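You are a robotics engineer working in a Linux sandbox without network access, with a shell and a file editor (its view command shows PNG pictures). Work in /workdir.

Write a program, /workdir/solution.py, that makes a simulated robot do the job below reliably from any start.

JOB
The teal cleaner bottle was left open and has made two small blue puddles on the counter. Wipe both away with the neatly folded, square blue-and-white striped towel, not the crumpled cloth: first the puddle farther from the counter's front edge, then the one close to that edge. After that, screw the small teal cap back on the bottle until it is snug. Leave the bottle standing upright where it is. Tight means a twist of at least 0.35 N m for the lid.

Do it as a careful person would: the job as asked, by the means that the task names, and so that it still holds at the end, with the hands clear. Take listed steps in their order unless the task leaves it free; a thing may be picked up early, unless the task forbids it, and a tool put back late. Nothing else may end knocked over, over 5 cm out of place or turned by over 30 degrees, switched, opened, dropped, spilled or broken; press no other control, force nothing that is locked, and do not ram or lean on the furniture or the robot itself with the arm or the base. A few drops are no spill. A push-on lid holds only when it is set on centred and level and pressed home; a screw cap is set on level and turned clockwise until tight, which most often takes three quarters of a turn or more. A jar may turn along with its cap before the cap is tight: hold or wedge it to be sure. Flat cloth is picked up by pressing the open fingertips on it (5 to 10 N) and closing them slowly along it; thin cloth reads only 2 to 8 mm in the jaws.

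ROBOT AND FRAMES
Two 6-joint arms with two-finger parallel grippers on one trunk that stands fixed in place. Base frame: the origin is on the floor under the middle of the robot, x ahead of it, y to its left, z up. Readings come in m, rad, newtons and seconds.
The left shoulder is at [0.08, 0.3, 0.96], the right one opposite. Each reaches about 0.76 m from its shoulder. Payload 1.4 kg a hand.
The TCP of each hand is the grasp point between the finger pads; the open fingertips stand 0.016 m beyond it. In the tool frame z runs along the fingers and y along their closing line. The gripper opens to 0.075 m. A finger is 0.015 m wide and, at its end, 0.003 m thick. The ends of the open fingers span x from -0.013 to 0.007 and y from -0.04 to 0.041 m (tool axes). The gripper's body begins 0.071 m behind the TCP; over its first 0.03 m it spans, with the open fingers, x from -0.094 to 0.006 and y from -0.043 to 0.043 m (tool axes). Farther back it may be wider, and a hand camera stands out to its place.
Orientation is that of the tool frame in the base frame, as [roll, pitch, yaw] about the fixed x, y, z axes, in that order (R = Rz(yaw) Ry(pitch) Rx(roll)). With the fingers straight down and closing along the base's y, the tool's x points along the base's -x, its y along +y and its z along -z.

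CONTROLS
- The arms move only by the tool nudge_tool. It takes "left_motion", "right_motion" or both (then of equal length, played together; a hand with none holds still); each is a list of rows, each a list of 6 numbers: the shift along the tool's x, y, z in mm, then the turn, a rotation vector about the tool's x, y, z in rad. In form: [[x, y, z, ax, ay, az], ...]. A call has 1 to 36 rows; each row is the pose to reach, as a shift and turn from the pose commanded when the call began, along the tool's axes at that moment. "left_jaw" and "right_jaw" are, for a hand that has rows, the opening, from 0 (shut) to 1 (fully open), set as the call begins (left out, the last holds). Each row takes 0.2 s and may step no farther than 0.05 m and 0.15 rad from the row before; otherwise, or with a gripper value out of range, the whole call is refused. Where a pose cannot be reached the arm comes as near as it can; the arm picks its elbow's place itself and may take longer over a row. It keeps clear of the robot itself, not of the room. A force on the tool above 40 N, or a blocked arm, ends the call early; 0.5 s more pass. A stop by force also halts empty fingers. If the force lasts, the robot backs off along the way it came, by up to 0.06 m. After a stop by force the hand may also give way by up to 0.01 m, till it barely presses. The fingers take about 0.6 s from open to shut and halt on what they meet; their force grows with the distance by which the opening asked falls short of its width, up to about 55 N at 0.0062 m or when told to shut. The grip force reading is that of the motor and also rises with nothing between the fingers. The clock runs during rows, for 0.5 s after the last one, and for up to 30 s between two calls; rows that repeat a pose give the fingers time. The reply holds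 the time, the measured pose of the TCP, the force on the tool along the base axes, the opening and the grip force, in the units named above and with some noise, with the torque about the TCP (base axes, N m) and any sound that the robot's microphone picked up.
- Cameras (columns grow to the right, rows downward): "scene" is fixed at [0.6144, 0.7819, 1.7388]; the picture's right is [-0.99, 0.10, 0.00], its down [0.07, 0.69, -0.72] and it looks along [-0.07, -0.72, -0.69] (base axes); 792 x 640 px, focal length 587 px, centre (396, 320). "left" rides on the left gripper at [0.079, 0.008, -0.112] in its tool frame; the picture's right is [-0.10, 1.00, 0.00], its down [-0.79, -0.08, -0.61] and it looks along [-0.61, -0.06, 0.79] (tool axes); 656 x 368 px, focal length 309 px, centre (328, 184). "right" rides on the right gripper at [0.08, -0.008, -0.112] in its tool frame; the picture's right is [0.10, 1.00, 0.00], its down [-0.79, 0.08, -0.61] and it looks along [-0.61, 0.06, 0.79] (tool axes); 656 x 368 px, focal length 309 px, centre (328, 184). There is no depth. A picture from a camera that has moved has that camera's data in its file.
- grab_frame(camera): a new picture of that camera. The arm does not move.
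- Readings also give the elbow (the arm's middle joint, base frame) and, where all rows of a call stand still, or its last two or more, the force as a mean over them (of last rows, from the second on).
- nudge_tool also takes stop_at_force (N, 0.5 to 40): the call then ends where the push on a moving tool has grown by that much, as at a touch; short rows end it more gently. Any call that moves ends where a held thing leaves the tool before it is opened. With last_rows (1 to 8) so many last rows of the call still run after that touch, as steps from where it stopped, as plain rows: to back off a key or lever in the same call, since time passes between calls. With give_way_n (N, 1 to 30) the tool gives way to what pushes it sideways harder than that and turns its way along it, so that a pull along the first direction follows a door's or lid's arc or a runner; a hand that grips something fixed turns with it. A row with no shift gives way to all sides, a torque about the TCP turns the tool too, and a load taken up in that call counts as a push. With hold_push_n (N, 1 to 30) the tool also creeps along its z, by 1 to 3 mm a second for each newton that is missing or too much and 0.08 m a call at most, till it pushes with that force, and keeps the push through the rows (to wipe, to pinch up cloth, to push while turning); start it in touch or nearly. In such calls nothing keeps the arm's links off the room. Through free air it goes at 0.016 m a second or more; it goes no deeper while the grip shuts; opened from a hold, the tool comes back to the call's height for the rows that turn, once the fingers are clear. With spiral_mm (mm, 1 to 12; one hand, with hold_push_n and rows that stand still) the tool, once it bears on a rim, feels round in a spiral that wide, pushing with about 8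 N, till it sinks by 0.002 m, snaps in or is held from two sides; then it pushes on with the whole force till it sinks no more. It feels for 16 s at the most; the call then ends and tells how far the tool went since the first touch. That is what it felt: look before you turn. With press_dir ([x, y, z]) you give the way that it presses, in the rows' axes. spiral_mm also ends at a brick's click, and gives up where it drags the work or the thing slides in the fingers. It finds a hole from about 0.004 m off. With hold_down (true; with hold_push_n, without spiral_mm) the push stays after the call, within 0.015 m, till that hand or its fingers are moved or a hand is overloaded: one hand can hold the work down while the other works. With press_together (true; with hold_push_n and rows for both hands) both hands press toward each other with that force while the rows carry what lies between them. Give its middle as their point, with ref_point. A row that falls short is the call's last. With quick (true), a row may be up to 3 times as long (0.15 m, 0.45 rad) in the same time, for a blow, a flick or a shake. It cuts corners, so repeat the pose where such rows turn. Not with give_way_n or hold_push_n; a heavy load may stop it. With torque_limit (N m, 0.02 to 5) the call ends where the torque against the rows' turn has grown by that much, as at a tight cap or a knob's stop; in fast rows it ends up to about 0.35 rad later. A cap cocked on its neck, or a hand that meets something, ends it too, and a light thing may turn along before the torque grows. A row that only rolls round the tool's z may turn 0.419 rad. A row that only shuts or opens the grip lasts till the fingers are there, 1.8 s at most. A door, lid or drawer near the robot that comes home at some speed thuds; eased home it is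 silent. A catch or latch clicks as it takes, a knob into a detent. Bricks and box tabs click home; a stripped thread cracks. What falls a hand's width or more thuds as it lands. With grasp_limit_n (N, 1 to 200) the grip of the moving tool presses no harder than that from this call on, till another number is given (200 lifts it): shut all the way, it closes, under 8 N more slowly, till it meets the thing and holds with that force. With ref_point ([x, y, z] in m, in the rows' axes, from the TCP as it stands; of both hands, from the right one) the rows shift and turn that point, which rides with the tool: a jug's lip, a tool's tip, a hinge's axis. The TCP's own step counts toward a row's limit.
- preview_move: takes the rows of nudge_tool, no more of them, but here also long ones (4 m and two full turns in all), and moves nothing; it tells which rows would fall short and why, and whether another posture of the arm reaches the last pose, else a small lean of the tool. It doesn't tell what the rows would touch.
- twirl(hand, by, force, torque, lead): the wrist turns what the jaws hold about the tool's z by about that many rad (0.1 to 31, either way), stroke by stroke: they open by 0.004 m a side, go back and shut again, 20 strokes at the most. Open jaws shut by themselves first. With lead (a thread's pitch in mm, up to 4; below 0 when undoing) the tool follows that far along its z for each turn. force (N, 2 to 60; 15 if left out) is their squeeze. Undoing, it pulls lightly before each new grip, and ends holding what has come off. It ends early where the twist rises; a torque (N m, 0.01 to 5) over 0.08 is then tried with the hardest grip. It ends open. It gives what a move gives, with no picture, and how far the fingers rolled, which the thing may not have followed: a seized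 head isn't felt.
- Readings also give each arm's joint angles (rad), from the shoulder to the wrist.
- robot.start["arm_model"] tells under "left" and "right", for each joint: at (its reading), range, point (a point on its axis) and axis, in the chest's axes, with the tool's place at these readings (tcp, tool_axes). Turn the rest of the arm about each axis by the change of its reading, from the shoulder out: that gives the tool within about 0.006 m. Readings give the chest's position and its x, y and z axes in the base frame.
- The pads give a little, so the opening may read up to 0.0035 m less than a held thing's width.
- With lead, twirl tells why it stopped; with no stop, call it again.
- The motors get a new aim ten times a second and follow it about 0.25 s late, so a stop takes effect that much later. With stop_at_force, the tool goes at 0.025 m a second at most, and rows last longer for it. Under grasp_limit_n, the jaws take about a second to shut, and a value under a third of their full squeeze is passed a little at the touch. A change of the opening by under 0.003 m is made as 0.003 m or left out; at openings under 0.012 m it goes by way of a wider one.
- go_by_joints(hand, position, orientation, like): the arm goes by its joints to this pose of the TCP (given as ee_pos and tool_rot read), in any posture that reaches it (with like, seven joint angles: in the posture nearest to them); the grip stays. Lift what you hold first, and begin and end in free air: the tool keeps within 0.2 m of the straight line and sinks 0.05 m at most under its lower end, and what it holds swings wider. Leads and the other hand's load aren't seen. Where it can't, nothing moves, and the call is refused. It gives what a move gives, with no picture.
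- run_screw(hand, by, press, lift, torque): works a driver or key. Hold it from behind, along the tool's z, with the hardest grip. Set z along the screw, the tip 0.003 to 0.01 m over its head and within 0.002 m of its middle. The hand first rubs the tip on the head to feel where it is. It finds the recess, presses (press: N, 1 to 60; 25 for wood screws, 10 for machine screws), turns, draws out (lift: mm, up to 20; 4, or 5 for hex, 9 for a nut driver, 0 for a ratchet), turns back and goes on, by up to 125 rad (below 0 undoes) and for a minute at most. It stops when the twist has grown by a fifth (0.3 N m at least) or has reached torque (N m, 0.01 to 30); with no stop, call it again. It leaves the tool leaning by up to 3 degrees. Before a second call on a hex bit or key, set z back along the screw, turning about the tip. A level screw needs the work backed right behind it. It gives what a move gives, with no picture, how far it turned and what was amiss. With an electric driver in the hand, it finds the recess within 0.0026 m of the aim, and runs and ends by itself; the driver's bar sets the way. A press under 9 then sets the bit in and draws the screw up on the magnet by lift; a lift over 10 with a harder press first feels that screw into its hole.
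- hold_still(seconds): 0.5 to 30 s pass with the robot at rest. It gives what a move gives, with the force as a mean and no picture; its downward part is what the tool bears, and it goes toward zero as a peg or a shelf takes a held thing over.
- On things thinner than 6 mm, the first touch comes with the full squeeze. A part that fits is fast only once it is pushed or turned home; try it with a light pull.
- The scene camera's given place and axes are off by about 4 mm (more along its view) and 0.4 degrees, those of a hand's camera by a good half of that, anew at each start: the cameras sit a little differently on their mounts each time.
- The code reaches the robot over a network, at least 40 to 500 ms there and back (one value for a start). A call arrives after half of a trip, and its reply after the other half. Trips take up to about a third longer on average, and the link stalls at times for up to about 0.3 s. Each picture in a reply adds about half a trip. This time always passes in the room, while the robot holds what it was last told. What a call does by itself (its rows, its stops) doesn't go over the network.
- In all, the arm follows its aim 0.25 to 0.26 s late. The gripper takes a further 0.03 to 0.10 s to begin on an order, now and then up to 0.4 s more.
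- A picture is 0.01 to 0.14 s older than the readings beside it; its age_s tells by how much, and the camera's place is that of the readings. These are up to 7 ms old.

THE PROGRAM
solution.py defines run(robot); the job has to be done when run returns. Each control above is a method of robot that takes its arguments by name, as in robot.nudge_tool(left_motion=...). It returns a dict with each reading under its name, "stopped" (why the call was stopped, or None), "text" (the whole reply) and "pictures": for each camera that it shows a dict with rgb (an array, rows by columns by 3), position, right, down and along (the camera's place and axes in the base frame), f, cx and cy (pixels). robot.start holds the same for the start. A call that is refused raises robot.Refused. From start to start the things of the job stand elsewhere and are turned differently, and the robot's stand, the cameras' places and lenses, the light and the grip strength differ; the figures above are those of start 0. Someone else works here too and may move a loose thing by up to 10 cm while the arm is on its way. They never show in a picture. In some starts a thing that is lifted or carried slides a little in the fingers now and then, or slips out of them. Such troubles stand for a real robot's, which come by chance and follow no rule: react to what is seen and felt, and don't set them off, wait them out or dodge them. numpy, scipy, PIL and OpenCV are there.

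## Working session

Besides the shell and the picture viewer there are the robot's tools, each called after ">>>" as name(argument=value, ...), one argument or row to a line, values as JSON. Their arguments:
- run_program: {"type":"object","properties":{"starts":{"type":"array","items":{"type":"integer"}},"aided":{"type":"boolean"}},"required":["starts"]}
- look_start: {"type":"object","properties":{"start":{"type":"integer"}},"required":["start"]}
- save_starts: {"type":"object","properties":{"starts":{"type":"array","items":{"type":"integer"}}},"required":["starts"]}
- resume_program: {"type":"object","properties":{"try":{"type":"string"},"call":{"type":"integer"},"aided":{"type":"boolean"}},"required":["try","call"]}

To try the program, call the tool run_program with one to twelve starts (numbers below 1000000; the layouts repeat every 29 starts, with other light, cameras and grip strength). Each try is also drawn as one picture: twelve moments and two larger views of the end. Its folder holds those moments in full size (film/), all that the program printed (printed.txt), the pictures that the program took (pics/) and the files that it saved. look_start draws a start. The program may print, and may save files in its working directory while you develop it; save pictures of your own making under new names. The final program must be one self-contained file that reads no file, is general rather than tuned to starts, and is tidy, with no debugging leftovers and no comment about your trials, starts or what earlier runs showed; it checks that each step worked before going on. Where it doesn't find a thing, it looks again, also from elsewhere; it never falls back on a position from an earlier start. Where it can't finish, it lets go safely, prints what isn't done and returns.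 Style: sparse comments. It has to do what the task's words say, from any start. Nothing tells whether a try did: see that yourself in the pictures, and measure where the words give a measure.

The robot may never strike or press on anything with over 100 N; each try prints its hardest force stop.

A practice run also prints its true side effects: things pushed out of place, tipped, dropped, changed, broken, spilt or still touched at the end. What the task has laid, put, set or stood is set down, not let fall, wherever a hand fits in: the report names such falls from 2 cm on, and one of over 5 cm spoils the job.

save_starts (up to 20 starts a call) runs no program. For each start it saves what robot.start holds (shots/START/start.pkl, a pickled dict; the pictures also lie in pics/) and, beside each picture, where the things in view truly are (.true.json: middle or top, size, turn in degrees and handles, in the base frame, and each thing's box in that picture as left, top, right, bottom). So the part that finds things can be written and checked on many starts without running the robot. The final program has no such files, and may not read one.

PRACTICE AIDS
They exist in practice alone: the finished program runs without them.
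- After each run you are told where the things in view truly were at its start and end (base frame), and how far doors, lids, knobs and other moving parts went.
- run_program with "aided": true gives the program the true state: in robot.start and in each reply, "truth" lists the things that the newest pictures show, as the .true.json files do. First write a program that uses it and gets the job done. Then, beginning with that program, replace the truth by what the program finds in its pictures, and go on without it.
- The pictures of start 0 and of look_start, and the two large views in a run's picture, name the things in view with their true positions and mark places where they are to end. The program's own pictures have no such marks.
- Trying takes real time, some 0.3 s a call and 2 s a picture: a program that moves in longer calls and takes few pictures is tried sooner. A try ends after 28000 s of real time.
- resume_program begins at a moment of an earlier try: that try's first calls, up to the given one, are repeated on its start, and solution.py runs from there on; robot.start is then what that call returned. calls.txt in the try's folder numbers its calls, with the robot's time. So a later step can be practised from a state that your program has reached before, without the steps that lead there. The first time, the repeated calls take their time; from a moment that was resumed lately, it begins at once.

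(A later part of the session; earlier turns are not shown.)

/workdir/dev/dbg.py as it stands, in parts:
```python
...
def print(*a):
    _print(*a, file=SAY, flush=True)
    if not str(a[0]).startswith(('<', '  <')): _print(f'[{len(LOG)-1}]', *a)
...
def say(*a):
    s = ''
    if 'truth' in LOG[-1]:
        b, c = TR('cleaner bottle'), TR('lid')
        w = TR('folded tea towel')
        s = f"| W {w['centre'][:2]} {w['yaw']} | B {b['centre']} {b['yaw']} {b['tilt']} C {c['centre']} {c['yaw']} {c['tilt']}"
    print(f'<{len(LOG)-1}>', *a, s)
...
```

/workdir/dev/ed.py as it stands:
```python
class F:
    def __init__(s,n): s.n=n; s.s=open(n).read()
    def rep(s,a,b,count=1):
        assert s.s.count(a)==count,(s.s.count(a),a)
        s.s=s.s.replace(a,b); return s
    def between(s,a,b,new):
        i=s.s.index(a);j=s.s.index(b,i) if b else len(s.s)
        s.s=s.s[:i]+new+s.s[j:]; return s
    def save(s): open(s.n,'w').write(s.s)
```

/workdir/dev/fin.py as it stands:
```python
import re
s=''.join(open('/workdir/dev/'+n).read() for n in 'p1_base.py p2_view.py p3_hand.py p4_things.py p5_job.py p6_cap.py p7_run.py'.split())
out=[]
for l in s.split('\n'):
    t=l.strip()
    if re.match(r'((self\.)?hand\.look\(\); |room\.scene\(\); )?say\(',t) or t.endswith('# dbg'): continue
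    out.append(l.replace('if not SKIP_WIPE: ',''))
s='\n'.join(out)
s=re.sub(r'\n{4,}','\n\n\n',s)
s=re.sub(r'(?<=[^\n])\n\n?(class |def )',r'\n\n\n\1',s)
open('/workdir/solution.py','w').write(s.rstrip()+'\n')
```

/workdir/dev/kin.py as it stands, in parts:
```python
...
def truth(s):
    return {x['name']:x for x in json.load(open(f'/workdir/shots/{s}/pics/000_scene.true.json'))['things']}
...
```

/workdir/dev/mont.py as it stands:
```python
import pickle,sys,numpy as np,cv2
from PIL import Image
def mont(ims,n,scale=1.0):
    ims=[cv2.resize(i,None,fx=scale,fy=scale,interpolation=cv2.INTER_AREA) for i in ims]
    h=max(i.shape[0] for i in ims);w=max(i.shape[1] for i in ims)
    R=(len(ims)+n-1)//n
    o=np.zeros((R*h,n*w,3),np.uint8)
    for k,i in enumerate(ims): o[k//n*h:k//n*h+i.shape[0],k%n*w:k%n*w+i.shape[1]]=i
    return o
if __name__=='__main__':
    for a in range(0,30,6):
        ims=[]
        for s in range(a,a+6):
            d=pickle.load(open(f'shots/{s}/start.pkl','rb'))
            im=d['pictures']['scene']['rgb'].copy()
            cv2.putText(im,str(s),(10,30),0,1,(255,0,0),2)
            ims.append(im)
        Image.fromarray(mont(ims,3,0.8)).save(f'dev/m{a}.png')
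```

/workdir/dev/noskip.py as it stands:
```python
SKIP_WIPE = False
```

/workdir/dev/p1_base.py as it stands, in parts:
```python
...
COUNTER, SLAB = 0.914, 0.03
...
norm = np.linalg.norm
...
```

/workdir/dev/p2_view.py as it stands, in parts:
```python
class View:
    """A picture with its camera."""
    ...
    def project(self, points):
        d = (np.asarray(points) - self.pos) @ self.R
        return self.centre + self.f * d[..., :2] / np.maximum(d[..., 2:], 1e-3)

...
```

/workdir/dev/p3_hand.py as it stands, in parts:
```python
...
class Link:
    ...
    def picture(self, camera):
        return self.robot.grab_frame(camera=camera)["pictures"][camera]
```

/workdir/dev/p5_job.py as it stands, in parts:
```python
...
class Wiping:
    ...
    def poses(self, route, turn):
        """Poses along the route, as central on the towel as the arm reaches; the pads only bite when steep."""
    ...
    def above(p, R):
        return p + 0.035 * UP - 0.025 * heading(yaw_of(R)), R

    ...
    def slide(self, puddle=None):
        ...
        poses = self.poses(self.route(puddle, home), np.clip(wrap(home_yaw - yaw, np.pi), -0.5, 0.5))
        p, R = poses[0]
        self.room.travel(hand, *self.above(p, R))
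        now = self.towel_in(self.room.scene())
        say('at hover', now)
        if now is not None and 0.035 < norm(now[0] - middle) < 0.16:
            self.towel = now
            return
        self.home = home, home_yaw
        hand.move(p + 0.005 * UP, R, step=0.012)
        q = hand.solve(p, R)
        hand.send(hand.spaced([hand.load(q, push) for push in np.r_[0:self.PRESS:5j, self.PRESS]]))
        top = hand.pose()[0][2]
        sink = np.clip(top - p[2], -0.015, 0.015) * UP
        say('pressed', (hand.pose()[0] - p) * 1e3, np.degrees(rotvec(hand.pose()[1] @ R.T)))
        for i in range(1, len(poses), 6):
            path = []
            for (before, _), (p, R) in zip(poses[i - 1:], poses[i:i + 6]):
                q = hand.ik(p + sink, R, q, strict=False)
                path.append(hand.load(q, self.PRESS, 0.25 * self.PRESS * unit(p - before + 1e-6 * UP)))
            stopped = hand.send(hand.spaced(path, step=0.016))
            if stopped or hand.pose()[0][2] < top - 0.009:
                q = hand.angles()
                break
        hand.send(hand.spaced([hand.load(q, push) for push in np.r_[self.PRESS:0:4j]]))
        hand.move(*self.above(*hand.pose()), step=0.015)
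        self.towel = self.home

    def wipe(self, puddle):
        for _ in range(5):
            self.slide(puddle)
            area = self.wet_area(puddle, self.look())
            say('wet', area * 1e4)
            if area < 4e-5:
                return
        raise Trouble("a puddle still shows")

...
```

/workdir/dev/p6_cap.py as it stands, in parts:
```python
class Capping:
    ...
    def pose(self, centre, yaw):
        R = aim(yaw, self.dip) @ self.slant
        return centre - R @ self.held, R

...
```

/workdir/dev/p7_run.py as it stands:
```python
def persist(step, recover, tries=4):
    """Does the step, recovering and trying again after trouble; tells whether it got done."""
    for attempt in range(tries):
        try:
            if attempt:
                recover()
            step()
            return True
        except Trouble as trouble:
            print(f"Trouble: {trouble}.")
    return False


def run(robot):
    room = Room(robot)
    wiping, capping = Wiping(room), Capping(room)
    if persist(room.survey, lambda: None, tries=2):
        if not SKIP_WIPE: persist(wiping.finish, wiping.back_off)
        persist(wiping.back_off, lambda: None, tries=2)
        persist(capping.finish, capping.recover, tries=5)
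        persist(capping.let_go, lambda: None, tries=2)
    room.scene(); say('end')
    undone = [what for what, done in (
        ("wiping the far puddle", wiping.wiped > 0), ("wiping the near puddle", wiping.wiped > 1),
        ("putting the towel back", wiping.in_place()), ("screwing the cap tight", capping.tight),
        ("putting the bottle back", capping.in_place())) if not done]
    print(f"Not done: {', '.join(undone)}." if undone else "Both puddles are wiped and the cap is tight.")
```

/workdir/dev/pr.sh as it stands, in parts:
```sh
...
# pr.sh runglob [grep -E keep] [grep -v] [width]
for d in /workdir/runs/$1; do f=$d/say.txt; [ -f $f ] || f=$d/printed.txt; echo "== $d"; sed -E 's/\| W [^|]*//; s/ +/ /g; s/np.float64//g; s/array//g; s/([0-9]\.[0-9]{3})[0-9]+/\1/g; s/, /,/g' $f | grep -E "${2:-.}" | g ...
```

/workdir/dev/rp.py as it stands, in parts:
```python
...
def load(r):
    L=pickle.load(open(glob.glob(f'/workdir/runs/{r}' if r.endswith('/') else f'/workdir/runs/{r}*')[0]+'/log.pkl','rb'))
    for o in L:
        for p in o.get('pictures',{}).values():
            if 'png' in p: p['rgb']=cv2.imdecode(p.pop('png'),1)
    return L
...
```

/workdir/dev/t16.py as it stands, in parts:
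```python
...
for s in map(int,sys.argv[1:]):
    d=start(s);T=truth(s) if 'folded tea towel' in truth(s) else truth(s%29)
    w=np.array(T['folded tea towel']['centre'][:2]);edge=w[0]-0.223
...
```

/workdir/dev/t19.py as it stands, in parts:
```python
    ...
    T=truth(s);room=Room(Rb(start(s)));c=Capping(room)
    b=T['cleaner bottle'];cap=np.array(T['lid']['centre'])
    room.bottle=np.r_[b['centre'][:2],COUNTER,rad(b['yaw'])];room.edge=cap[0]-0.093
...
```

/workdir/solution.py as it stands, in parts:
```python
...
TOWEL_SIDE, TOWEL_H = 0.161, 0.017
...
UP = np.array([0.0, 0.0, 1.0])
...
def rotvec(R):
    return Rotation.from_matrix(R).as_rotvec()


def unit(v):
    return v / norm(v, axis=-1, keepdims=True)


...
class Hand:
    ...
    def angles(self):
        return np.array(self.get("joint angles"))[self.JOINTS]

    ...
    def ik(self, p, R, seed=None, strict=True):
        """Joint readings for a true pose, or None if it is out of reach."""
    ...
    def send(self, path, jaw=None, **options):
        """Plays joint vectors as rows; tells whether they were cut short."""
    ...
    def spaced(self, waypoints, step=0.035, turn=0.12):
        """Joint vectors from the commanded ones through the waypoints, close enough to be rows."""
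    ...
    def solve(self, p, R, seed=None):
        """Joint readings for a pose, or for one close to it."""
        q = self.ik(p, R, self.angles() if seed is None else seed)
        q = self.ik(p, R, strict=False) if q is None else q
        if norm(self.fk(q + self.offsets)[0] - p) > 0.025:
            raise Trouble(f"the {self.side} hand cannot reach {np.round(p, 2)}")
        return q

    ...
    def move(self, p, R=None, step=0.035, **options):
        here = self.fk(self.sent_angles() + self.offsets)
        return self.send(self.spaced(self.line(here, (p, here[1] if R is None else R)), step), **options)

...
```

View /workdir/runs/028_start1979/film/02_45s.png

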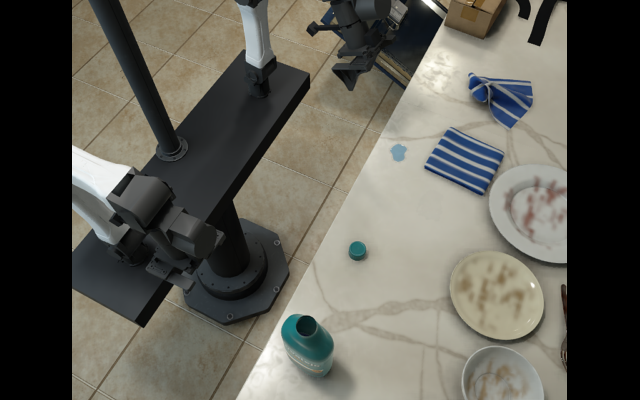

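```bash
cd /workdir/dev; cat > chk.py <<'EOF'
import sys,json,re,os
from rp import *
def V(p):
    d=json.load(open(p[:-3]+'json'));d['rgb']=np.array(Image.open(p).convert('RGB'));return View(d)
rows=[]
for d in sorted(glob.glob(f'/workdir/runs/{sys.argv[1]}_*'))[int(sys.argv[2]):int(sys.argv[3])]:
    s=int(d.split('start')[-1]);from kin import truth
    T=truth(s%29) if 'folded tea towel' in truth(s%29) else truth(s%29+29)
    w=np.array(T['folded tea towel']['centre'][:2]);b=np.array(T['cleaner bottle']['centre'])
    P=sorted(glob.glob(d+'/pics/*.png'));L=[i for i,p in enumerate(P) if p.endswith('left.png')]
    sc=[p for p in P if p.endswith('scene.png')]
    X,Y=np.arange(w[0]+.12,w[0]-.25,-.002),np.arange(w[1]+.13,w[1]-.33,-.002)
    G=np.stack(np.meshgrid(X,Y,[COUNTER],indexing='ij'),-1)[:,:,0]
    first=next(p for p in P[L[1]:] if p.endswith('scene.png'))
    # the first scene picture taken after the first slide
    calls=[l.split() for l in open(d+'/calls.txt')];kinds=''.join('g' if c[3]=='grab_frame' else 'n' for c in calls)
    k=re.search('n{10,}',kinds).end();ng=kinds[:k].count('g')
    after=next(p for p in P[3+ng:] if p.endswith('scene.png'))
    ims=[]
    for p in (sc[0],after,sc[-1]):
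        v=V(p);ims.append(cv2.remap(v.rgb,v.project(G).astype(np.float32),None,cv2.INTER_LINEAR))
    c=v.project(b+[0,0,.03]).astype(int);h=int(.17*v.f/norm(b-v.pos))
    im=np.pad(v.rgb,((200,200),(200,200),(0,0)))[c[1]+200-h:c[1]+200+h,c[0]+200-h:c[0]+200+h]
    ims.append(cv2.resize(im,(len(X),len(X)),interpolation=cv2.INTER_CUBIC))
    r=np.ascontiguousarray(np.hstack(ims));cv2.putText(r,str(s),(3,14),0,.5,(255,0,0),2);rows.append(r)
if len(rows)%2: rows.append(rows[0]*0)
n=len(rows)//2
Image.fromarray(np.hstack([np.vstack(rows[:n]),np.vstack(rows[n:])])).save('v.png')
EOF
python3 chk.py 028 0 12
```

```text
(no output)
```

View /workdir/dev/v.png

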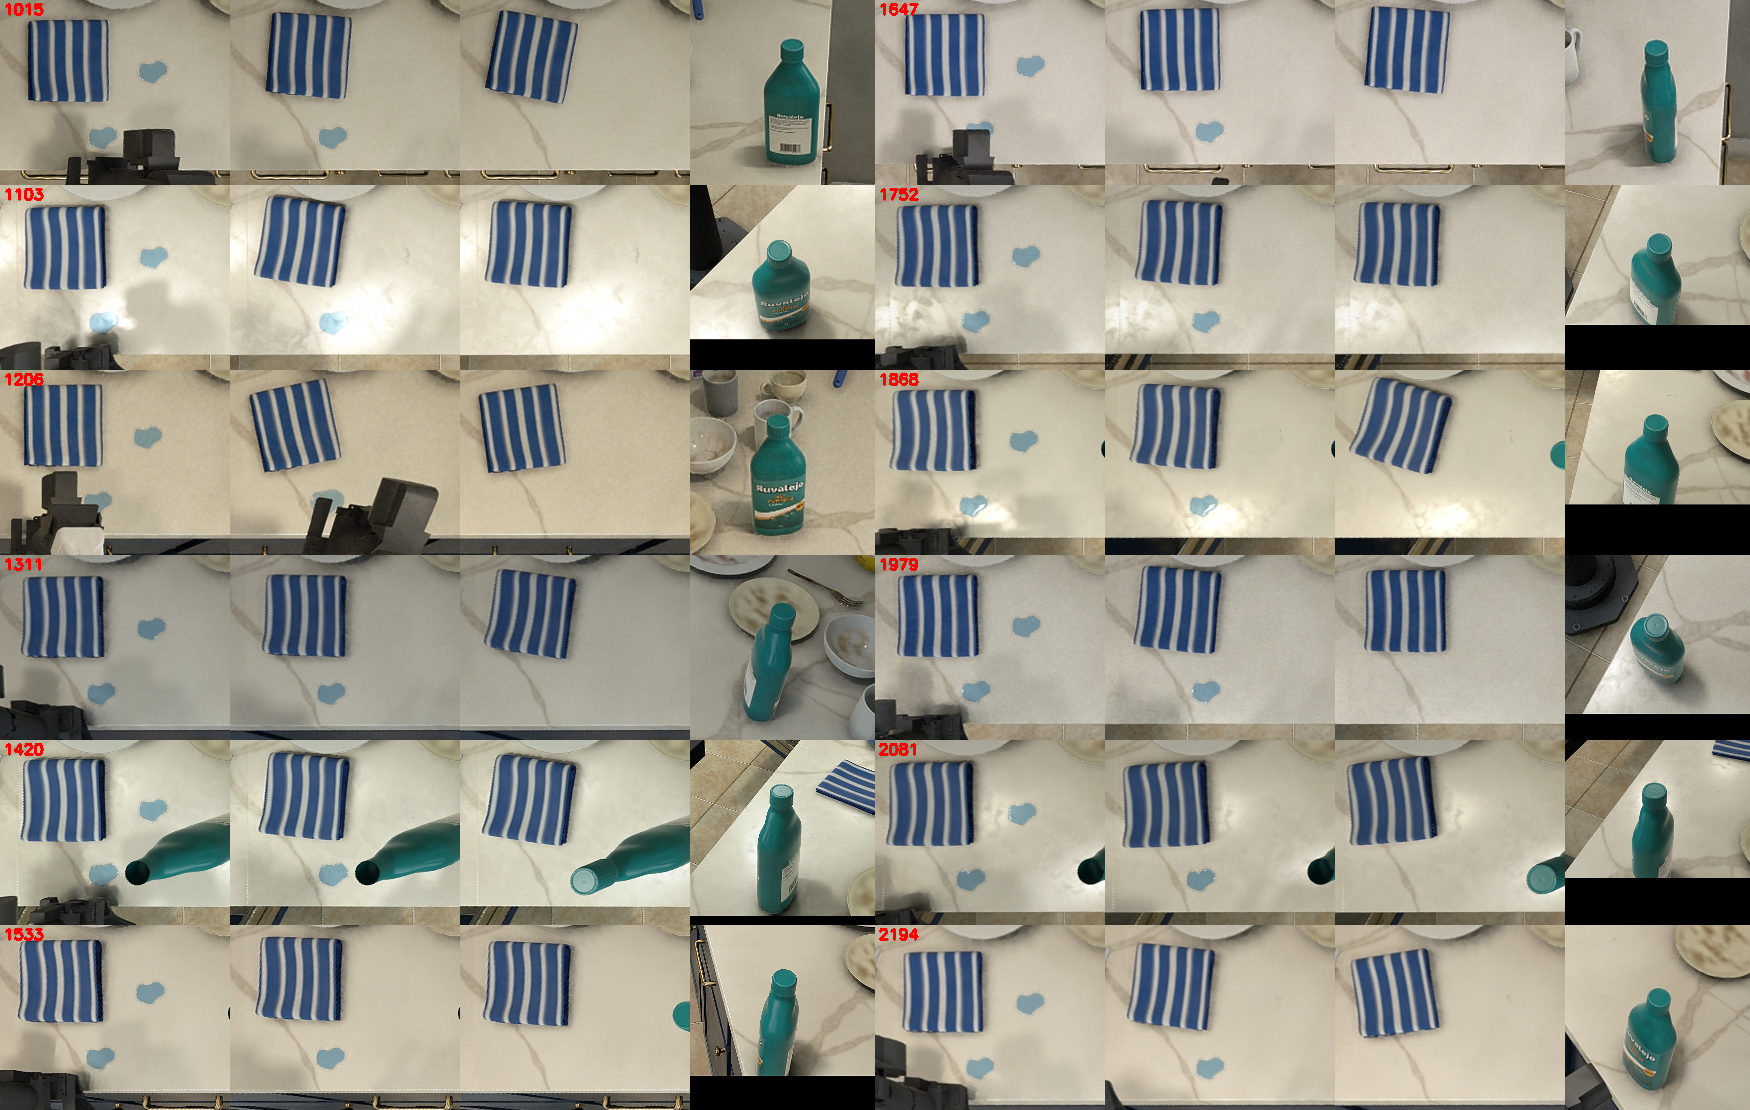

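```bash
cd /workdir/runs; echo wet; grep -h " wet " 0{19,2*}_start*/say.txt 2>/dev/null| awk '{print $3}' | sort | uniq -c | sort -k2 -n | tr '\n' ';'; echo; echo pressed z; grep -h " pressed " 02*_start*/say.txt | sed 's/.*pressed \[//; s/\].*//' | awk '{printf "%.0f\n",$3}' | sort -n | uniq -c | tr '\n' ';'; echo; echo hover None; grep -h "at hover" 02*_start*/say.txt | grep -c "hover None"; grep -h "at hover" 02*_start*/say.txt | wc -l; grep -h "^Trouble" 02[1-7]*_start*/say.txt | sort | uniq -c; grep -c "into reach" 02[37]_start*/say.txt | tr '\n' ' '; grep -h "into reach" 02[37]_start*/say.txt | cut -c1-100
```

```text
wet
     81 0.0;      2 6.8;      1 6.879999999999999;      1 6.92;      1 6.96;      1 7.0;      2 7.4399999999999995;      1 7.52;      2 7.88;      1 8.88;      1 9.0;      1 9.28;      1 9.52;      1 10.399999999999999;      1 11.12;      1 12.159999999999998;      1 13.120000000000001;      1 14.72;      1 25.599999999999998;      1 27.32;      1 27.48;      1 28.84;      4 29.919999999999998;      1 30.0;      2 30.16;      1 30.199999999999996;      1 30.32;      1 30.64;      1 30.919999999999998;
pressed z
      4 -2;     43 -1;     19 -0;     10 0;     17 1;      5 2;      2 3;      2 4;      1 5;
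hover None
2
123
      1 Trouble: a move was refused (row 1 steps farther than a row can; nothing moved).
      3 Trouble: a puddle still shows.
      4 Trouble: the bottle slipped while it was moved.
      4 Trouble: the cap was not found.
      4 Trouble: the cap would not go over the neck.
      5 Trouble: the fingers missed the cap on the bottle.
      1 Trouble: the left arm was stopped on its way.
      6 Trouble: the right arm has no clear way.
      4 Trouble: the right hand cannot reach [ 0.6  -0.03  1.03].
      1 Trouble: there is no room for the cap by the edge.
023_start28/say.txt:0 023_start29/say.txt:0 023_start30/say.txt:1 023_start31/say.txt:0 023_start32/say.txt:0 023_start33/say.txt:1 023_start34/say.txt:0 023_start35/say.txt:1 023_start36/say.txt:1 023_start37/say.txt:1 023_start38/say.txt:1 023_start39/say.txt:0 027_start12/say.txt:1 027_start29/say.txt:0 027_start31/say.txt:0 027_start38/say.txt:1 027_start62/say.txt:1 027_start84/say.txt:1 027_start87/say.txt:0 027_start89/say.txt:0 <110> into reach (array([-0.0514,  0.0476,  0.    ]), np.float64(0.334874844924297)) | W [0.681, 0.3
<113> into reach (array([-0.0481,  0.0509,  0.    ]), np.float64(-0.8815277004254617)) | W [0.53, 0.
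<116> into reach (array([-0.0778,  0.0629,  0.    ]), np.float64(-0.7362821487210836)) | W [0.686, 0
<140> into reach (array([0.    , 0.0886, 0.    ]), np.float64(0.9965691445093966)) | W [0.68, 0.288]
<95> into reach (array([-0.0259,  0.0305,  0.    ]), np.float64(0.42667403635267365)) | W [0.534, 0.
<442> into reach (array([-0.0639,  0.0481,  0.    ]), np.float64(0.9018417165977103)) | W [0.586, -0
<106> into reach (array([-0.0544,  0.0586,  0.    ]), np.float64(1.4296701210729585)) | W [0.682, 0.
<115> into reach (array([-0.0315,  0.0246,  0.    ]), np.float64(1.4731879802055032)) | W [0.684, 0.
<110> into reach (array([-0.0489,  0.0501,  0.    ]), np.float64(-1.0160925693215408)) | W [0.536, 0
<106> into reach (array([-0.0379,  0.0326,  0.    ]), np.float64(-0.4520087239124281)) | W [0.69, 0.
```

```bash
cd /workdir/dev; for f in $(grep -l "slipped while" ../runs/02[1-7]_start*/say.txt); do echo == $f; grep -B7 -A4 "slipped while" $f | sed -E 's/\| W [^|]*//; s/ +/ /g; s/([0-9]\.[0-9]{3})[0-9]+/\1/g' | cut -c1-150; done | head -120
```

```text
== ../runs/021_start17/say.txt
<218> back [ 69.209 -44.887 0. ] 83.164 | B [0.616, -0.172, 1.038] 133.0 1 C [0.618, -0.171, 1.154] -32.0 1
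<222> regrip [ 0.612 -0.173 1.155] [ 0.611 -0.180 1.150] | B [0.615, -0.173, 1.038] 133.0 0 C [0.615, -0.173, 1.154] -31.0 0
<233> lifted 5.100 7.797 0.994 | B [0.617, -0.172, 1.044] 134.0 1 C [0.616, -0.173, 1.159] -31.0 1
<235> carry 9.758 5.062 | B [0.626, -0.173, 1.045] 143.0 1 C [0.624, -0.174, 1.16] -22.0 1
<237> carry 10.161 5.004 | B [0.633, -0.178, 1.046] 152.0 1 C [0.631, -0.18, 1.161] -12.0 1
<239> carry 10.822 4.912 | B [0.64, -0.185, 1.045] 161.0 1 C [0.639, -0.187, 1.16] -3.0 1
 <240> STOP stopped in row 3 (right hand): the held thing left the tool; the commanded pose is now the measured one
Trouble: the bottle slipped while it was moved.
<245> bottle [ 0.646 -0.200 0.895 -0.233] -13.363 0.934 | B [0.644, -0.187, 1.038] 167.0 0 C [0.644, -0.187, 1.154] 3.0 0
<253> regrip [ 0.642 -0.187 1.155] [ 0.644 -0.187 1.155] | B [0.644, -0.187, 1.038] 167.0 0 C [0.644, -0.187, 1.154] 3.0 0
<255> back [ 32.762 -17.744 0. ] 50.850 | B [0.644, -0.188, 1.038] 167.0 0 C [0.644, -0.189, 1.154] 3.0 0
<259> regrip [ 0.642 -0.187 1.155] [ 0.642 -0.187 1.155] | B [0.644, -0.187, 1.038] 167.0 0 C [0.644, -0.187, 1.154] 3.0 0
== ../runs/021_start24/say.txt
<295> lifted 5.100 7.325 0.997 | B [0.577, -0.185, 1.044] 135.0 0 C [0.577, -0.185, 1.16] 6.0 0
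<297> carry 15.726 4.763 | B [0.589, -0.187, 1.052] 144.0 1 C [0.587, -0.187, 1.168] 15.0 1
<299> carry 11.192 4.654 | B [0.594, -0.193, 1.047] 154.0 0 C [0.594, -0.193, 1.163] 25.0 0
<301> carry 11.359 4.536 | B [0.599, -0.198, 1.048] 164.0 0 C [0.599, -0.198, 1.163] 35.0 0
<303> carry 15.570 4.207 | B [0.604, -0.203, 1.052] 174.0 1 C [0.603, -0.204, 1.168] 44.0 1
<305> carry 12.691 4.022 | B [0.611, -0.208, 1.049] -176.0 0 C [0.611, -0.209, 1.164] 54.0 0
 <306> STOP stopped in row 3 (right hand): the held thing left the tool; the commanded pose is now the measured one
Trouble: the bottle slipped while it was moved.
<311> bottle [ 0.616 -0.203 0.903 0.066] 3.828 0.666 | B [0.614, -0.207, 1.038] -174.0 0 C [0.614, -0.207, 1.154] 57.0 0
<315> cap [ 0.735 -0.010 0.926 ] [ 0.612 -0.209 0.914 0.133] | B [0.614, -0.207, 1.038] -174.0 0 C [0.614, -0.207, 1.154] 57.0 0
Trouble: the right hand cannot reach [ 0.6 -0.03 1.03].
<319> bottle [ 0.612 -0.209 0.913 0.131] 7.555 0.549 | B [0.614, -0.207, 1.038] -174.0 0 C [0.614, -0.207, 1.154] 57.0 0
== ../runs/022_start26/say.txt
<62> bottle [ 0.653 -0.218 0.912 0.019] 1.121 0.741 | B [0.649, -0.227, 1.038] -179.0 0 C [0.649, -0.227, 1.155] 52.0 0
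<62> engaged [ 88. 125.105] [-0.935 0.959 0.923] | B [0.649, -0.227, 1.038] -179.0 0 C [0.649, -0.227, 1.155] 52.0 0
<62> into reach (array([-0.044, 0.040, 0. ]), np.float64(-0.757)) | B [0.649, -0.227, 1.038] -179.0 0 C [0.649, -0.227, 1.155] 52.0 0
<66> regrip [ 0.637 -0.232 1.153] [ 0.636 -0.225 1.153] | B [0.649, -0.227, 1.038] -179.0 0 C [0.649, -0.227, 1.155] 52.0 0
<76> lifted 4.5 6.547 1.006 | B [0.646, -0.227, 1.042] -179.0 1 C [0.648, -0.228, 1.159] 52.0 1
<78> carry 4.577 4.721 | B [0.643, -0.223, 1.039] 172.0 1 C [0.644, -0.224, 1.156] 43.0 1
 <79> STOP stopped in row 3 (right hand): the held thing left the tool; the commanded pose is now the measured one
Trouble: the bottle slipped while it was moved.
<84> bottle [ 0.645 -0.209 0.913 -0.173] -9.926 0.813 | B [0.641, -0.218, 1.038] 171.0 0 C [0.641, -0.218, 1.155] 41.0 0
<87> rise 23.0 | B [0.641, -0.218, 1.038] 171.0 0 C [0.641, -0.218, 1.155] 41.0 0
<89> rise 18.000 | B [0.641, -0.218, 1.038] 171.0 0 C [0.641, -0.218, 1.155] 41.0 0
<92> regrip [ 0.629 -0.221 1.153] [ 0.631 -0.220 1.153] | B [0.641, -0.218, 1.038] 171.0 0 C [0.641, -0.218, 1.155] 41.0 0
== ../runs/023_start36/say.txt
<223> bottle [ 0.54 -0.247 0.907 -0.955] -54.724 0.568 | B [0.538, -0.252, 1.038] -54.0 1 C [0.538, -0.251, 1.154] -7.0 1
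<223> back [ 8.032 -84.065 0. ] 47.208 | B [0.538, -0.252, 1.038] -54.0 1 C [0.538, -0.251, 1.154] -7.0 1
<227> regrip [ 0.535 -0.255 1.156] [ 0.533 -0.251 1.155] | B [0.539, -0.253, 1.038] -54.0 0 C [0.539, -0.253, 1.154] -7.0 0
<239> lifted 5.100 9.125 0.998 | B [0.543, -0.25, 1.045] -54.0 0 C [0.543, -0.249, 1.16] -7.0 0
<241> carry 17.825 4.658 | B [0.549, -0.265, 1.053] -45.0 1 C [0.546, -0.266, 1.169] 2.0 1
<243> carry 42.922 2.962 | B [0.556, -0.282, 1.038] -36.0 0 C [0.556, -0.282, 1.154] 11.0 0
 <244> STOP stopped in row 1 (right hand): the held thing left the tool; the commanded pose is now the measured one
Trouble: the bottle slipped while it was moved.
<249> bottle [ 0.559 -0.275 0.903 -0.637] -36.540 0.771 | B [0.556, -0.282, 1.038] -36.0 0 C [0.556, -0.282, 1.154] 11.0 0
<249> back [-17.032 -61.287 0. ] 29.024 | B [0.556, -0.282, 1.038] -36.0 0 C [0.556, -0.282, 1.154] 11.0 0
<252> rise 23.0 | B [0.556, -0.282, 1.038] -36.0 0 C [0.556, -0.282, 1.154] 11.0 0
<254> rise 22.000 | B [0.556, -0.282, 1.038] -36.0 0 C [0.556, -0.282, 1.154] 11.0 0
```

```bash
cd /workdir/dev; grep -c " wet [1-9]" ../runs/0{19,2*}_start*/say.txt 2>/dev/null | grep -v ":0"; cat > /tmp/e.py <<'EOF'
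from ed import F
(F('p5_job.py')
.rep('''        self.home = home, home_yaw
        hand.move(p + 0.005''','''        hand.move(p + 0.005''')
.rep('''        for i in range(1, len(poses), 6):
''','''        on_towel = top > p[2] - 0.011
        for i in range(1, len(poses) * on_towel, 6):
''')
.rep('''        self.towel = self.home

''','''        if on_towel:
            self.towel = self.home = home, home_yaw

''').save())
s=open('p5_job.py').read()
(F('p5_job.py').between('''        hand.move(p + 0.005 * UP, R, step=0.012)''','''    def wipe(''','''        hand.move(p + 0.005 * UP, R, step=0.012)
        q = hand.solve(p, R)
        hand.send(hand.spaced([hand.load(q, push) for push in np.r_[0:self.PRESS:5j, self.PRESS]]))
        say('pressed', (hand.pose()[0] - p) * 1e3, np.degrees(rotvec(hand.pose()[1] @ R.T)))
        if hand.pose()[0][2] > p[2] - 0.65 * TOWEL_H:  # any lower, the fingertips are on the bare counter
            self.towel = self.home = home, home_yaw
            q = self.drag(poses, q)
        hand.send(hand.spaced([hand.load(q, push) for push in np.r_[self.PRESS:0:4j]]))
        hand.move(*self.above(*hand.pose()), step=0.015)

    def drag(self, poses, q):
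        """Follows the poses, pressing, while the fingertips stay on the towel; gives the last joint angles."""
        hand = self.hand
        top = hand.pose()[0][2]
        sink = min(top - poses[0][0][2], 0.015) * UP
        for i in range(1, len(poses), 6):
            path = []
            for (before, _), (p, R) in zip(poses[i - 1:], poses[i:i + 6]):
                q = hand.ik(p + sink, R, q, strict=False)
                path.append(hand.load(q, self.PRESS, 0.25 * self.PRESS * unit(p - before + 1e-6 * UP)))
            if hand.send(hand.spaced(path, step=0.016)) or hand.pose()[0][2] < top - 0.009:
                return hand.angles()
        return q

''').save())
(F('p7_run.py')
.rep('except Trouble as trouble:','except (Trouble, ValueError, cv2.error) as trouble:')
.rep('''        persist(capping.finish, capping.recover, tries=5)
''','''    if wiping.wiped == 2 or SKIP_WIPE:
        persist(capping.finish, capping.recover, tries=7)
''').save())
F('fin.py').rep("l.replace('if not SKIP_WIPE: ','')","l.replace('if not SKIP_WIPE: ','').replace(' or SKIP_WIPE','')").save()
EOF
PYTHONPATH=. python3 /tmp/e.py; cp ../solution.py /workdir/dev/final_028.py; ./mk.sh p4_things.py p5_job.py p6_cap.py p7_run.py noskip.py dbg.py; cat p7_run.py; sed -n '/def slide/,/def drag/p' p5_job.py; python3 -c "
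for s in [1015, 1103, 1206, 1311, 1420, 1533, 1647, 1752, 1868, 1979, 2081, 2194]: print(s%29,end=' ')"
```

```text
../runs/020_start17/say.txt:20
../runs/023_start38/say.txt:15
def persist(step, recover, tries=4):
    """Does the step, recovering and trying again after trouble; tells whether it got done."""
    for attempt in range(tries):
        try:
            if attempt:
                recover()
            step()
            return True
        except (Trouble, ValueError, cv2.error) as trouble:
            print(f"Trouble: {trouble}.")
    return False


def run(robot):
    room = Room(robot)
    wiping, capping = Wiping(room), Capping(room)
    if persist(room.survey, lambda: None, tries=2):
        if not SKIP_WIPE: persist(wiping.finish, wiping.back_off)
        persist(wiping.back_off, lambda: None, tries=2)
    if wiping.wiped == 2 or SKIP_WIPE:
        persist(capping.finish, capping.recover, tries=7)
        persist(capping.let_go, lambda: None, tries=2)
    room.scene(); say('end')
    undone = [what for what, done in (
        ("wiping the far puddle", wiping.wiped > 0), ("wiping the near puddle", wiping.wiped > 1),
        ("putting the towel back", wiping.in_place()), ("screwing the cap tight", capping.tight),
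        ("putting the bottle back", capping.in_place())) if not done]
    print(f"Not done: {', '.join(undone)}." if undone else "Both puddles are wiped and the cap is tight.")
    def slide(self, puddle=None):
        """Takes the towel to and fro over the puddle, if one is given, and back to its place."""
        hand, (middle, yaw) = self.hand, self.towel
        home, home_yaw = self.home or self.towel
        poses = self.poses(self.route(puddle, home), np.clip(wrap(home_yaw - yaw, np.pi), -0.5, 0.5))
        p, R = poses[0]
        self.room.travel(hand, *self.above(p, R))
        now = self.towel_in(self.room.scene())
        say('at hover', now)
        if now is not None and 0.035 < norm(now[0] - middle) < 0.16:
            self.towel = now
            return
        hand.move(p + 0.005 * UP, R, step=0.012)
        q = hand.solve(p, R)
        hand.send(hand.spaced([hand.load(q, push) for push in np.r_[0:self.PRESS:5j, self.PRESS]]))
        say('pressed', (hand.pose()[0] - p) * 1e3, np.degrees(rotvec(hand.pose()[1] @ R.T)))
        if hand.pose()[0][2] > p[2] - 0.65 * TOWEL_H:  # any lower, the fingertips are on the bare counter
            self.towel = self.home = home, home_yaw
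            q = self.drag(poses, q)
        hand.send(hand.spaced([hand.load(q, push) for push in np.r_[self.PRESS:0:4j]]))
        hand.move(*self.above(*hand.pose()), step=0.015)

    def drag(self, poses, q):
0 1 17 6 28 25 23 12 12 7 22 19 
```

>>> run_program(
  starts=[1979,2903,2904,2905,2908,2909,2910,2911,2913,2914,2915,2916],
  aided=true,
)

```text
start 1979: the program ran to its end; ended at 386 s after 268 calls; force stops 0; side effects: none; picture: runs/029_start1979/film.png
truly, at the start (base frame, m): folded tea towel middle [0.68, 0.3, 0.922], turned -90.0 degrees; cleaner bottle middle [0.557, -0.335, 1.038], turned -9.0 degrees; lid middle [0.55, -0.08, 0.926], turned -90.0 degrees; utensil drawer middle [0.688, 0.228, 0.727], slid to 0.0 (shut 0.0, open 0.42); dish cloth middle [0.702, 0.532, 0.927], its own corners [[0.622, 0.569, 0.915], [0.635, 0.51, 0.916], [0.769, 0.43, 0.915], [0.778, 0.639, 0.915]], 53% lying open; towel drawer middle [0.687, -0.44, 0.725], slid to 0.0 (shut 0.0, open 0.42)
truly, at the end (base frame, m): folded tea towel middle [0.684, 0.292, 0.922], turned -93.0 degrees; cleaner bottle middle [0.554, -0.325, 1.038], turned -10.0 degrees; lid middle [0.554, -0.325, 1.154], turned 32.0 degrees
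truly, parts that move: utensil drawer slides from 0 (shut) to 420 (open) mm: 0 at the start, 0 to 0 on the way, 0 at the end; towel drawer slides from 0 (shut) to 420 (open) mm: 0 at the start, 0 to 0 on the way, 0 at the end
[244] Trouble: the bottle is not back in its place.
[268] Both puddles are wiped and the cap is tight.

start 2903: the program ran to its end; ended at 369 s after 231 calls; force stops 0; side effects: none; picture: runs/029_start2903/film.png
truly, at the start (base frame, m): folded tea towel middle [0.53, 0.25, 0.922], turned -90.0 degrees; cleaner bottle middle [0.532, -0.206, 1.038], turned -30.0 degrees; dish cloth middle [0.552, 0.482, 0.927], its own corners [[0.472, 0.519, 0.915], [0.485, 0.46, 0.916], [0.619, 0.38, 0.915], [0.628, 0.589, 0.915]], 53% lying open; lid middle [0.4, -0.13, 0.926], turned -90.0 degrees; utensil drawer middle [0.538, 0.178, 0.727], slid to 0.0 (shut 0.0, open 0.42); towel drawer middle [0.537, -0.49, 0.725], slid to 0.0 (shut 0.0, open 0.42); mug middle [0.655, -0.43, 0.961], turned -120.0 degrees
truly, at the end (base frame, m): folded tea towel middle [0.532, 0.241, 0.922], turned -89.0 degrees; cleaner bottle middle [0.523, -0.197, 1.038], turned -38.0 degrees; lid middle [0.523, -0.197, 1.154], turned 51.0 degrees; dish cloth middle [0.552, 0.482, 0.927], its own corners [[0.472, 0.519, 0.915], [0.485, 0.46, 0.916], [0.619, 0.38, 0.915], [0.628, 0.589, 0.915]], 53% lying open; utensil drawer middle [0.538, 0.178, 0.727], slid to 0.0 (shut 0.0, open 0.42); mug middle [0.655, -0.43, 0.961], turned -120.0 degrees
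truly, parts that move: utensil drawer slides from 0 (shut) to 420 (open) mm: 0 at the start, 0 to 0 on the way, 0 at the end; towel drawer slides from 0 (shut) to 420 (open) mm: 0 at the start, 0 to 0 on the way, 0 at the end; front box flap turns from 0 (shut) to 190 (open) degrees: 1.9 at the start, 1.9 to 1.9 on the way, 1.9 at the end
[231] Both puddles are wiped and the cap is tight.

start 2904: the program ran to its end; ended at 453 s after 267 calls; force stops 0; side effects: none; picture: runs/029_start2904/film.png
truly, at the start (base frame, m): folded tea towel middle [0.53, 0.25, 0.922], turned -90.0 degrees; cleaner bottle middle [0.617, -0.27, 1.038], turned 69.0 degrees; dish cloth middle [0.552, 0.482, 0.927], its own corners [[0.472, 0.519, 0.915], [0.485, 0.46, 0.916], [0.619, 0.38, 0.915], [0.628, 0.589, 0.915]], 53% lying open; lid middle [0.4, -0.13, 0.926], turned -90.0 degrees; utensil drawer middle [0.538, 0.178, 0.727], slid to 0.0 (shut 0.0, open 0.42); towel drawer middle [0.537, -0.49, 0.725], slid to 0.0 (shut 0.0, open 0.42); mug middle [0.655, -0.43, 0.961], turned -120.0 degrees
truly, at the end (base frame, m): folded tea towel middle [0.531, 0.24, 0.922], turned -92.0 degrees; cleaner bottle middle [0.611, -0.268, 1.038], turned 61.0 degrees; dish cloth middle [0.552, 0.482, 0.927], its own corners [[0.472, 0.519, 0.915], [0.485, 0.46, 0.916], [0.619, 0.38, 0.915], [0.628, 0.589, 0.915]], 53% lying open; lid middle [0.611, -0.268, 1.154], turned 32.0 degrees; utensil drawer middle [0.538, 0.178, 0.727], slid to 0.0 (shut 0.0, open 0.42); mug middle [0.655, -0.43, 0.961], turned -120.0 degrees
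truly, parts that move: utensil drawer slides from 0 (shut) to 420 (open) mm: 0 at the start, 0 to 0 on the way, 0 at the end; towel drawer slides from 0 (shut) to 420 (open) mm: 0 at the start, 0 to 0 on the way, 0 at the end; front box flap turns from 0 (shut) to 190 (open) degrees: 1.9 at the start, 1.9 to 1.9 on the way, 1.9 at the end
[267] Both puddles are wiped and the cap is tight.

start 2905: the program ran to its end; ended at 286 s after 216 calls; force stops 0; side effects: none; picture: runs/029_start2905/film.png
truly, at the start (base frame, m): folded tea towel middle [0.68, 0.3, 0.922], turned -90.0 degrees; cleaner bottle middle [0.564, -0.193, 1.038], turned 2.0 degrees; lid middle [0.55, -0.08, 0.926], turned -90.0 degrees; utensil drawer middle [0.688, 0.228, 0.727], slid to 0.0 (shut 0.0, open 0.42); towel drawer middle [0.687, -0.44, 0.725], slid to 0.0 (shut 0.0, open 0.42); dish cloth middle [0.702, 0.532, 0.927], its own corners [[0.622, 0.569, 0.915], [0.635, 0.51, 0.916], [0.769, 0.43, 0.915], [0.778, 0.639, 0.915]], 53% lying open
truly, at the end (base frame, m): folded tea towel middle [0.689, 0.289, 0.922], turned -101.0 degrees; cleaner bottle middle [0.56, -0.192, 1.038], turned 5.0 degrees; lid middle [0.56, -0.192, 1.154], turned 56.0 degrees
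truly, parts that move: utensil drawer slides from 0 (shut) to 420 (open) mm: 0 at the start, 0 to 0 on the way, 0 at the end; towel drawer slides from 0 (shut) to 420 (open) mm: 0 at the start, 0 to 0 on the way, 0 at the end
[216] Both puddles are wiped and the cap is tight.

start 2908: the program ran to its end; ended at 373 s after 267 calls; force stops 0; side effects: none; picture: runs/029_start2908/film.png
truly, at the start (base frame, m): folded tea towel middle [0.53, 0.25, 0.922], turned -90.0 degrees; cleaner bottle middle [0.558, -0.273, 1.038], turned -18.0 degrees; dish cloth middle [0.552, 0.482, 0.927], its own corners [[0.472, 0.519, 0.915], [0.485, 0.46, 0.916], [0.619, 0.38, 0.915], [0.628, 0.589, 0.915]], 53% lying open; lid middle [0.4, -0.13, 0.926], turned -90.0 degrees; utensil drawer middle [0.538, 0.178, 0.727], slid to 0.0 (shut 0.0, open 0.42); towel drawer middle [0.537, -0.49, 0.725], slid to 0.0 (shut 0.0, open 0.42); mug middle [0.655, -0.43, 0.961], turned -120.0 degrees
truly, at the end (base frame, m): folded tea towel middle [0.538, 0.237, 0.922], turned -96.0 degrees; cleaner bottle middle [0.551, -0.264, 1.038], turned -12.0 degrees; lid middle [0.551, -0.264, 1.154], turned 58.0 degrees; dish cloth middle [0.552, 0.482, 0.927], its own corners [[0.472, 0.519, 0.915], [0.485, 0.46, 0.916], [0.619, 0.38, 0.915], [0.628, 0.589, 0.915]], 53% lying open; utensil drawer middle [0.538, 0.178, 0.727], slid to 0.0 (shut 0.0, open 0.42); mug middle [0.655, -0.43, 0.961], turned -120.0 degrees
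truly, parts that move: utensil drawer slides from 0 (shut) to 420 (open) mm: 0 at the start, 0 to 0 on the way, 0 at the end; towel drawer slides from 0 (shut) to 420 (open) mm: 0 at the start, 0 to 0 on the way, 0 at the end; front box flap turns from 0 (shut) to 190 (open) degrees: 1.9 at the start, 1.9 to 1.9 on the way, 1.9 at the end
[130] Trouble: the bottle slipped while it was moved.
[267] Both puddles are wiped and the cap is tight.

start 2909: the program ran to its end; ended at 323 s after 245 calls; force stops 0; side effects: none; picture: runs/029_start2909/film.png
truly, at the start (base frame, m): folded tea towel middle [0.68, 0.35, 0.922], turned -90.0 degrees; cleaner bottle middle [0.673, -0.148, 1.038], turned 121.0 degrees; lid middle [0.55, -0.03, 0.926], turned -90.0 degrees; towel drawer middle [0.687, -0.39, 0.725], slid to 0.0 (shut 0.0, open 0.42); dish cloth middle [0.702, 0.582, 0.927], its own corners [[0.622, 0.619, 0.915], [0.635, 0.56, 0.916], [0.769, 0.48, 0.915], [0.778, 0.689, 0.915]], 53% lying open; mug middle [0.805, -0.33, 0.961], turned -120.0 degrees; front box flap middle [0.515, 0.926, 1.007], turned to 1.9 degrees (shut 0.0, open 190.0); cardboard box middle [0.548, 0.924, 0.959], turned -94.0 degrees
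truly, at the end (base frame, m): folded tea towel middle [0.68, 0.361, 0.922], turned -92.0 degrees; cleaner bottle middle [0.672, -0.154, 1.038], turned 119.0 degrees
truly, parts that move: towel drawer slides from 0 (shut) to 420 (open) mm: 0 at the start, 0 to 0 on the way, 0 at the end; front box flap turns from 0 (shut) to 190 (open) degrees: 1.9 at the start, 1.9 to 1.9 on the way, 1.9 at the end; utensil drawer slides from 0 (shut) to 420 (open) mm: 0 at the start, 0 to 0 on the way, 0 at the end
[124] Trouble: the bottle slipped while it was moved.
[245] Both puddles are wiped and the cap is tight.

start 2910: the program ran to its end; ended at 344 s after 206 calls; force stops 0; side effects: none; picture: runs/029_start2910/film.png
truly, at the start (base frame, m): folded tea towel middle [0.68, 0.35, 0.922], turned -90.0 degrees; cleaner bottle middle [0.631, -0.084, 1.038], turned -66.0 degrees; lid middle [0.55, -0.03, 0.926], turned -90.0 degrees; utensil drawer middle [0.688, 0.278, 0.727], slid to 0.0 (shut 0.0, open 0.42); towel drawer middle [0.687, -0.39, 0.725], slid to 0.0 (shut 0.0, open 0.42); dish cloth middle [0.702, 0.582, 0.927], its own corners [[0.622, 0.619, 0.915], [0.635, 0.56, 0.916], [0.769, 0.48, 0.915], [0.778, 0.689, 0.915]], 53% lying open; mug middle [0.805, -0.33, 0.961], turned -120.0 degrees
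truly, at the end (base frame, m): folded tea towel middle [0.683, 0.365, 0.922], turned -86.0 degrees; cleaner bottle middle [0.619, -0.089, 1.038], turned -65.0 degrees; lid middle [0.619, -0.089, 1.154], turned 44.0 degrees
truly, parts that move: utensil drawer slides from 0 (shut) to 420 (open) mm: 0 at the start, 0 to 0 on the way, 0 at the end; towel drawer slides from 0 (shut) to 420 (open) mm: 0 at the start, 0 to 0 on the way, 0 at the end
[206] Both puddles are wiped and the cap is tight.

start 2911: the program ran to its end; ended at 377 s after 248 calls; force stops 0; side effects: none; picture: runs/029_start2911/film.png
truly, at the start (base frame, m): folded tea towel middle [0.68, 0.25, 0.922], turned -90.0 degrees; cleaner bottle middle [0.551, -0.368, 1.038], turned -114.0 degrees; lid middle [0.55, -0.13, 0.926], turned -90.0 degrees; utensil drawer middle [0.688, 0.178, 0.727], slid to 0.0 (shut 0.0, open 0.42); dish cloth middle [0.702, 0.482, 0.927], its own corners [[0.622, 0.519, 0.915], [0.635, 0.46, 0.916], [0.769, 0.38, 0.915], [0.778, 0.589, 0.915]], 53% lying open
truly, at the end (base frame, m): folded tea towel middle [0.687, 0.248, 0.922], turned -80.0 degrees; cleaner bottle middle [0.544, -0.355, 1.038], turned -117.0 degrees; lid middle [0.544, -0.355, 1.154], turned 34.0 degrees
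truly, parts that move: utensil drawer slides from 0 (shut) to 420 (open) mm: 0 at the start, 0 to 0 on the way, 0 at the end; towel drawer slides from 0 (shut) to 420 (open) mm: 0 at the start, 0 to 0 on the way, 0 at the end
[248] Both puddles are wiped and the cap is tight.

start 2913: the program ran to its end; ended at 344 s after 253 calls; force stops 0; side effects: none; picture: runs/029_start2913/film.png
truly, at the start (base frame, m): folded tea towel middle [0.73, 0.35, 0.922], turned -90.0 degrees; cleaner bottle middle [0.66, -0.236, 1.038], turned -20.0 degrees; lid middle [0.6, -0.03, 0.926], turned -90.0 degrees; utensil drawer middle [0.738, 0.278, 0.727], slid to 0.0 (shut 0.0, open 0.42); towel drawer middle [0.737, -0.39, 0.725], slid to 0.0 (shut 0.0, open 0.42)
truly, at the end (base frame, m): folded tea towel middle [0.725, 0.347, 0.922], turned -85.0 degrees; cleaner bottle middle [0.654, -0.236, 1.038], turned -19.0 degrees; lid middle [0.654, -0.236, 1.154], turned 29.0 degrees
truly, parts that move: utensil drawer slides from 0 (shut) to 420 (open) mm: 0 at the start, 0 to 0 on the way, 0 at the end; towel drawer slides from 0 (shut) to 420 (open) mm: 0 at the start, 0 to 0 on the way, 0 at the end
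[213] Trouble: the bottle slipped while it was moved.
[253] Both puddles are wiped and the cap is tight.

start 2914: the program ran to its end; ended at 327 s after 249 calls; force stops 0; side effects: none; picture: runs/029_start2914/film.png
truly, at the start (base frame, m): folded tea towel middle [0.68, 0.3, 0.922], turned -90.0 degrees; cleaner bottle middle [0.533, -0.304, 1.038], turned -158.0 degrees; lid middle [0.55, -0.08, 0.926], turned -90.0 degrees; utensil drawer middle [0.688, 0.228, 0.727], slid to 0.0 (shut 0.0, open 0.42); dish cloth middle [0.702, 0.532, 0.927], its own corners [[0.622, 0.569, 0.915], [0.635, 0.51, 0.916], [0.769, 0.43, 0.915], [0.778, 0.639, 0.915]], 53% lying open; towel drawer middle [0.687, -0.44, 0.725], slid to 0.0 (shut 0.0, open 0.42)
truly, at the end (base frame, m): folded tea towel middle [0.685, 0.29, 0.922], turned -92.0 degrees; cleaner bottle middle [0.528, -0.299, 1.038], turned -157.0 degrees; lid middle [0.528, -0.299, 1.154], turned 46.0 degrees
truly, parts that move: utensil drawer slides from 0 (shut) to 420 (open) mm: 0 at the start, 0 to 0 on the way, 0 at the end; towel drawer slides from 0 (shut) to 420 (open) mm: 0 at the start, 0 to 0 on the way, 0 at the end
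[249] Both puddles are wiped and the cap is tight.

start 2915: the program ran to its end; ended at 302 s after 206 calls; force stops 0; side effects: none; picture: runs/029_start2915/film.png
truly, at the start (base frame, m): folded tea towel middle [0.68, 0.3, 0.922], turned -90.0 degrees; cleaner bottle middle [0.541, -0.172, 1.038], turned -138.0 degrees; lid middle [0.55, -0.08, 0.926], turned -90.0 degrees; utensil drawer middle [0.688, 0.228, 0.727], slid to 0.0 (shut 0.0, open 0.42); towel drawer middle [0.687, -0.44, 0.725], slid to 0.0 (shut 0.0, open 0.42); dish cloth middle [0.702, 0.532, 0.927], its own corners [[0.622, 0.569, 0.915], [0.635, 0.51, 0.916], [0.769, 0.43, 0.915], [0.778, 0.639, 0.915]], 53% lying open; mug middle [0.805, -0.38, 0.961], turned -120.0 degrees
truly, at the end (base frame, m): folded tea towel middle [0.688, 0.296, 0.922], turned -92.0 degrees; cleaner bottle middle [0.538, -0.176, 1.038], turned -141.0 degrees; lid middle [0.538, -0.176, 1.153], turned 54.0 degrees
truly, parts that move: utensil drawer slides from 0 (shut) to 420 (open) mm: 0 at the start, 0 to 0 on the way, 0 at the end; towel drawer slides from 0 (shut) to 420 (open) mm: 0 at the start, 0 to 0 on the way, 0 at the end
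[206] Both puddles are wiped and the cap is tight.

start 2916: the program ran to its end; ended at 354 s after 240 calls; force stops 0; side effects: none; picture: runs/029_start2916/film.png
truly, at the start (base frame, m): folded tea towel middle [0.53, 0.25, 0.922], turned -90.0 degrees; cleaner bottle middle [0.527, -0.268, 1.038], turned 54.0 degrees; dish cloth middle [0.552, 0.482, 0.927], its own corners [[0.472, 0.519, 0.915], [0.485, 0.46, 0.916], [0.619, 0.38, 0.915], [0.628, 0.589, 0.915]], 53% lying open; lid middle [0.4, -0.13, 0.926], turned -90.0 degrees; utensil drawer middle [0.538, 0.178, 0.727], slid to 0.0 (shut 0.0, open 0.42); towel drawer middle [0.537, -0.49, 0.725], slid to 0.0 (shut 0.0, open 0.42)
truly, at the end (base frame, m): folded tea towel middle [0.533, 0.241, 0.922], turned -91.0 degrees; cleaner bottle middle [0.52, -0.264, 1.038], turned 58.0 degrees; lid middle [0.52, -0.264, 1.154], turned 58.0 degrees; dish cloth middle [0.552, 0.482, 0.927], its own corners [[0.472, 0.519, 0.915], [0.485, 0.46, 0.916], [0.619, 0.38, 0.915], [0.628, 0.589, 0.915]], 53% lying open; utensil drawer middle [0.538, 0.178, 0.727], slid to 0.0 (shut 0.0, open 0.42); mug middle [0.655, -0.43, 0.961], turned -120.0 degrees
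truly, parts that move: utensil drawer slides from 0 (shut) to 420 (open) mm: 0 at the start, 0 to 0 on the way, 0 at the end; towel drawer slides from 0 (shut) to 420 (open) mm: 0 at the start, 0 to 0 on the way, 0 at the end
[240] Both puddles are wiped and the cap is tight.
```

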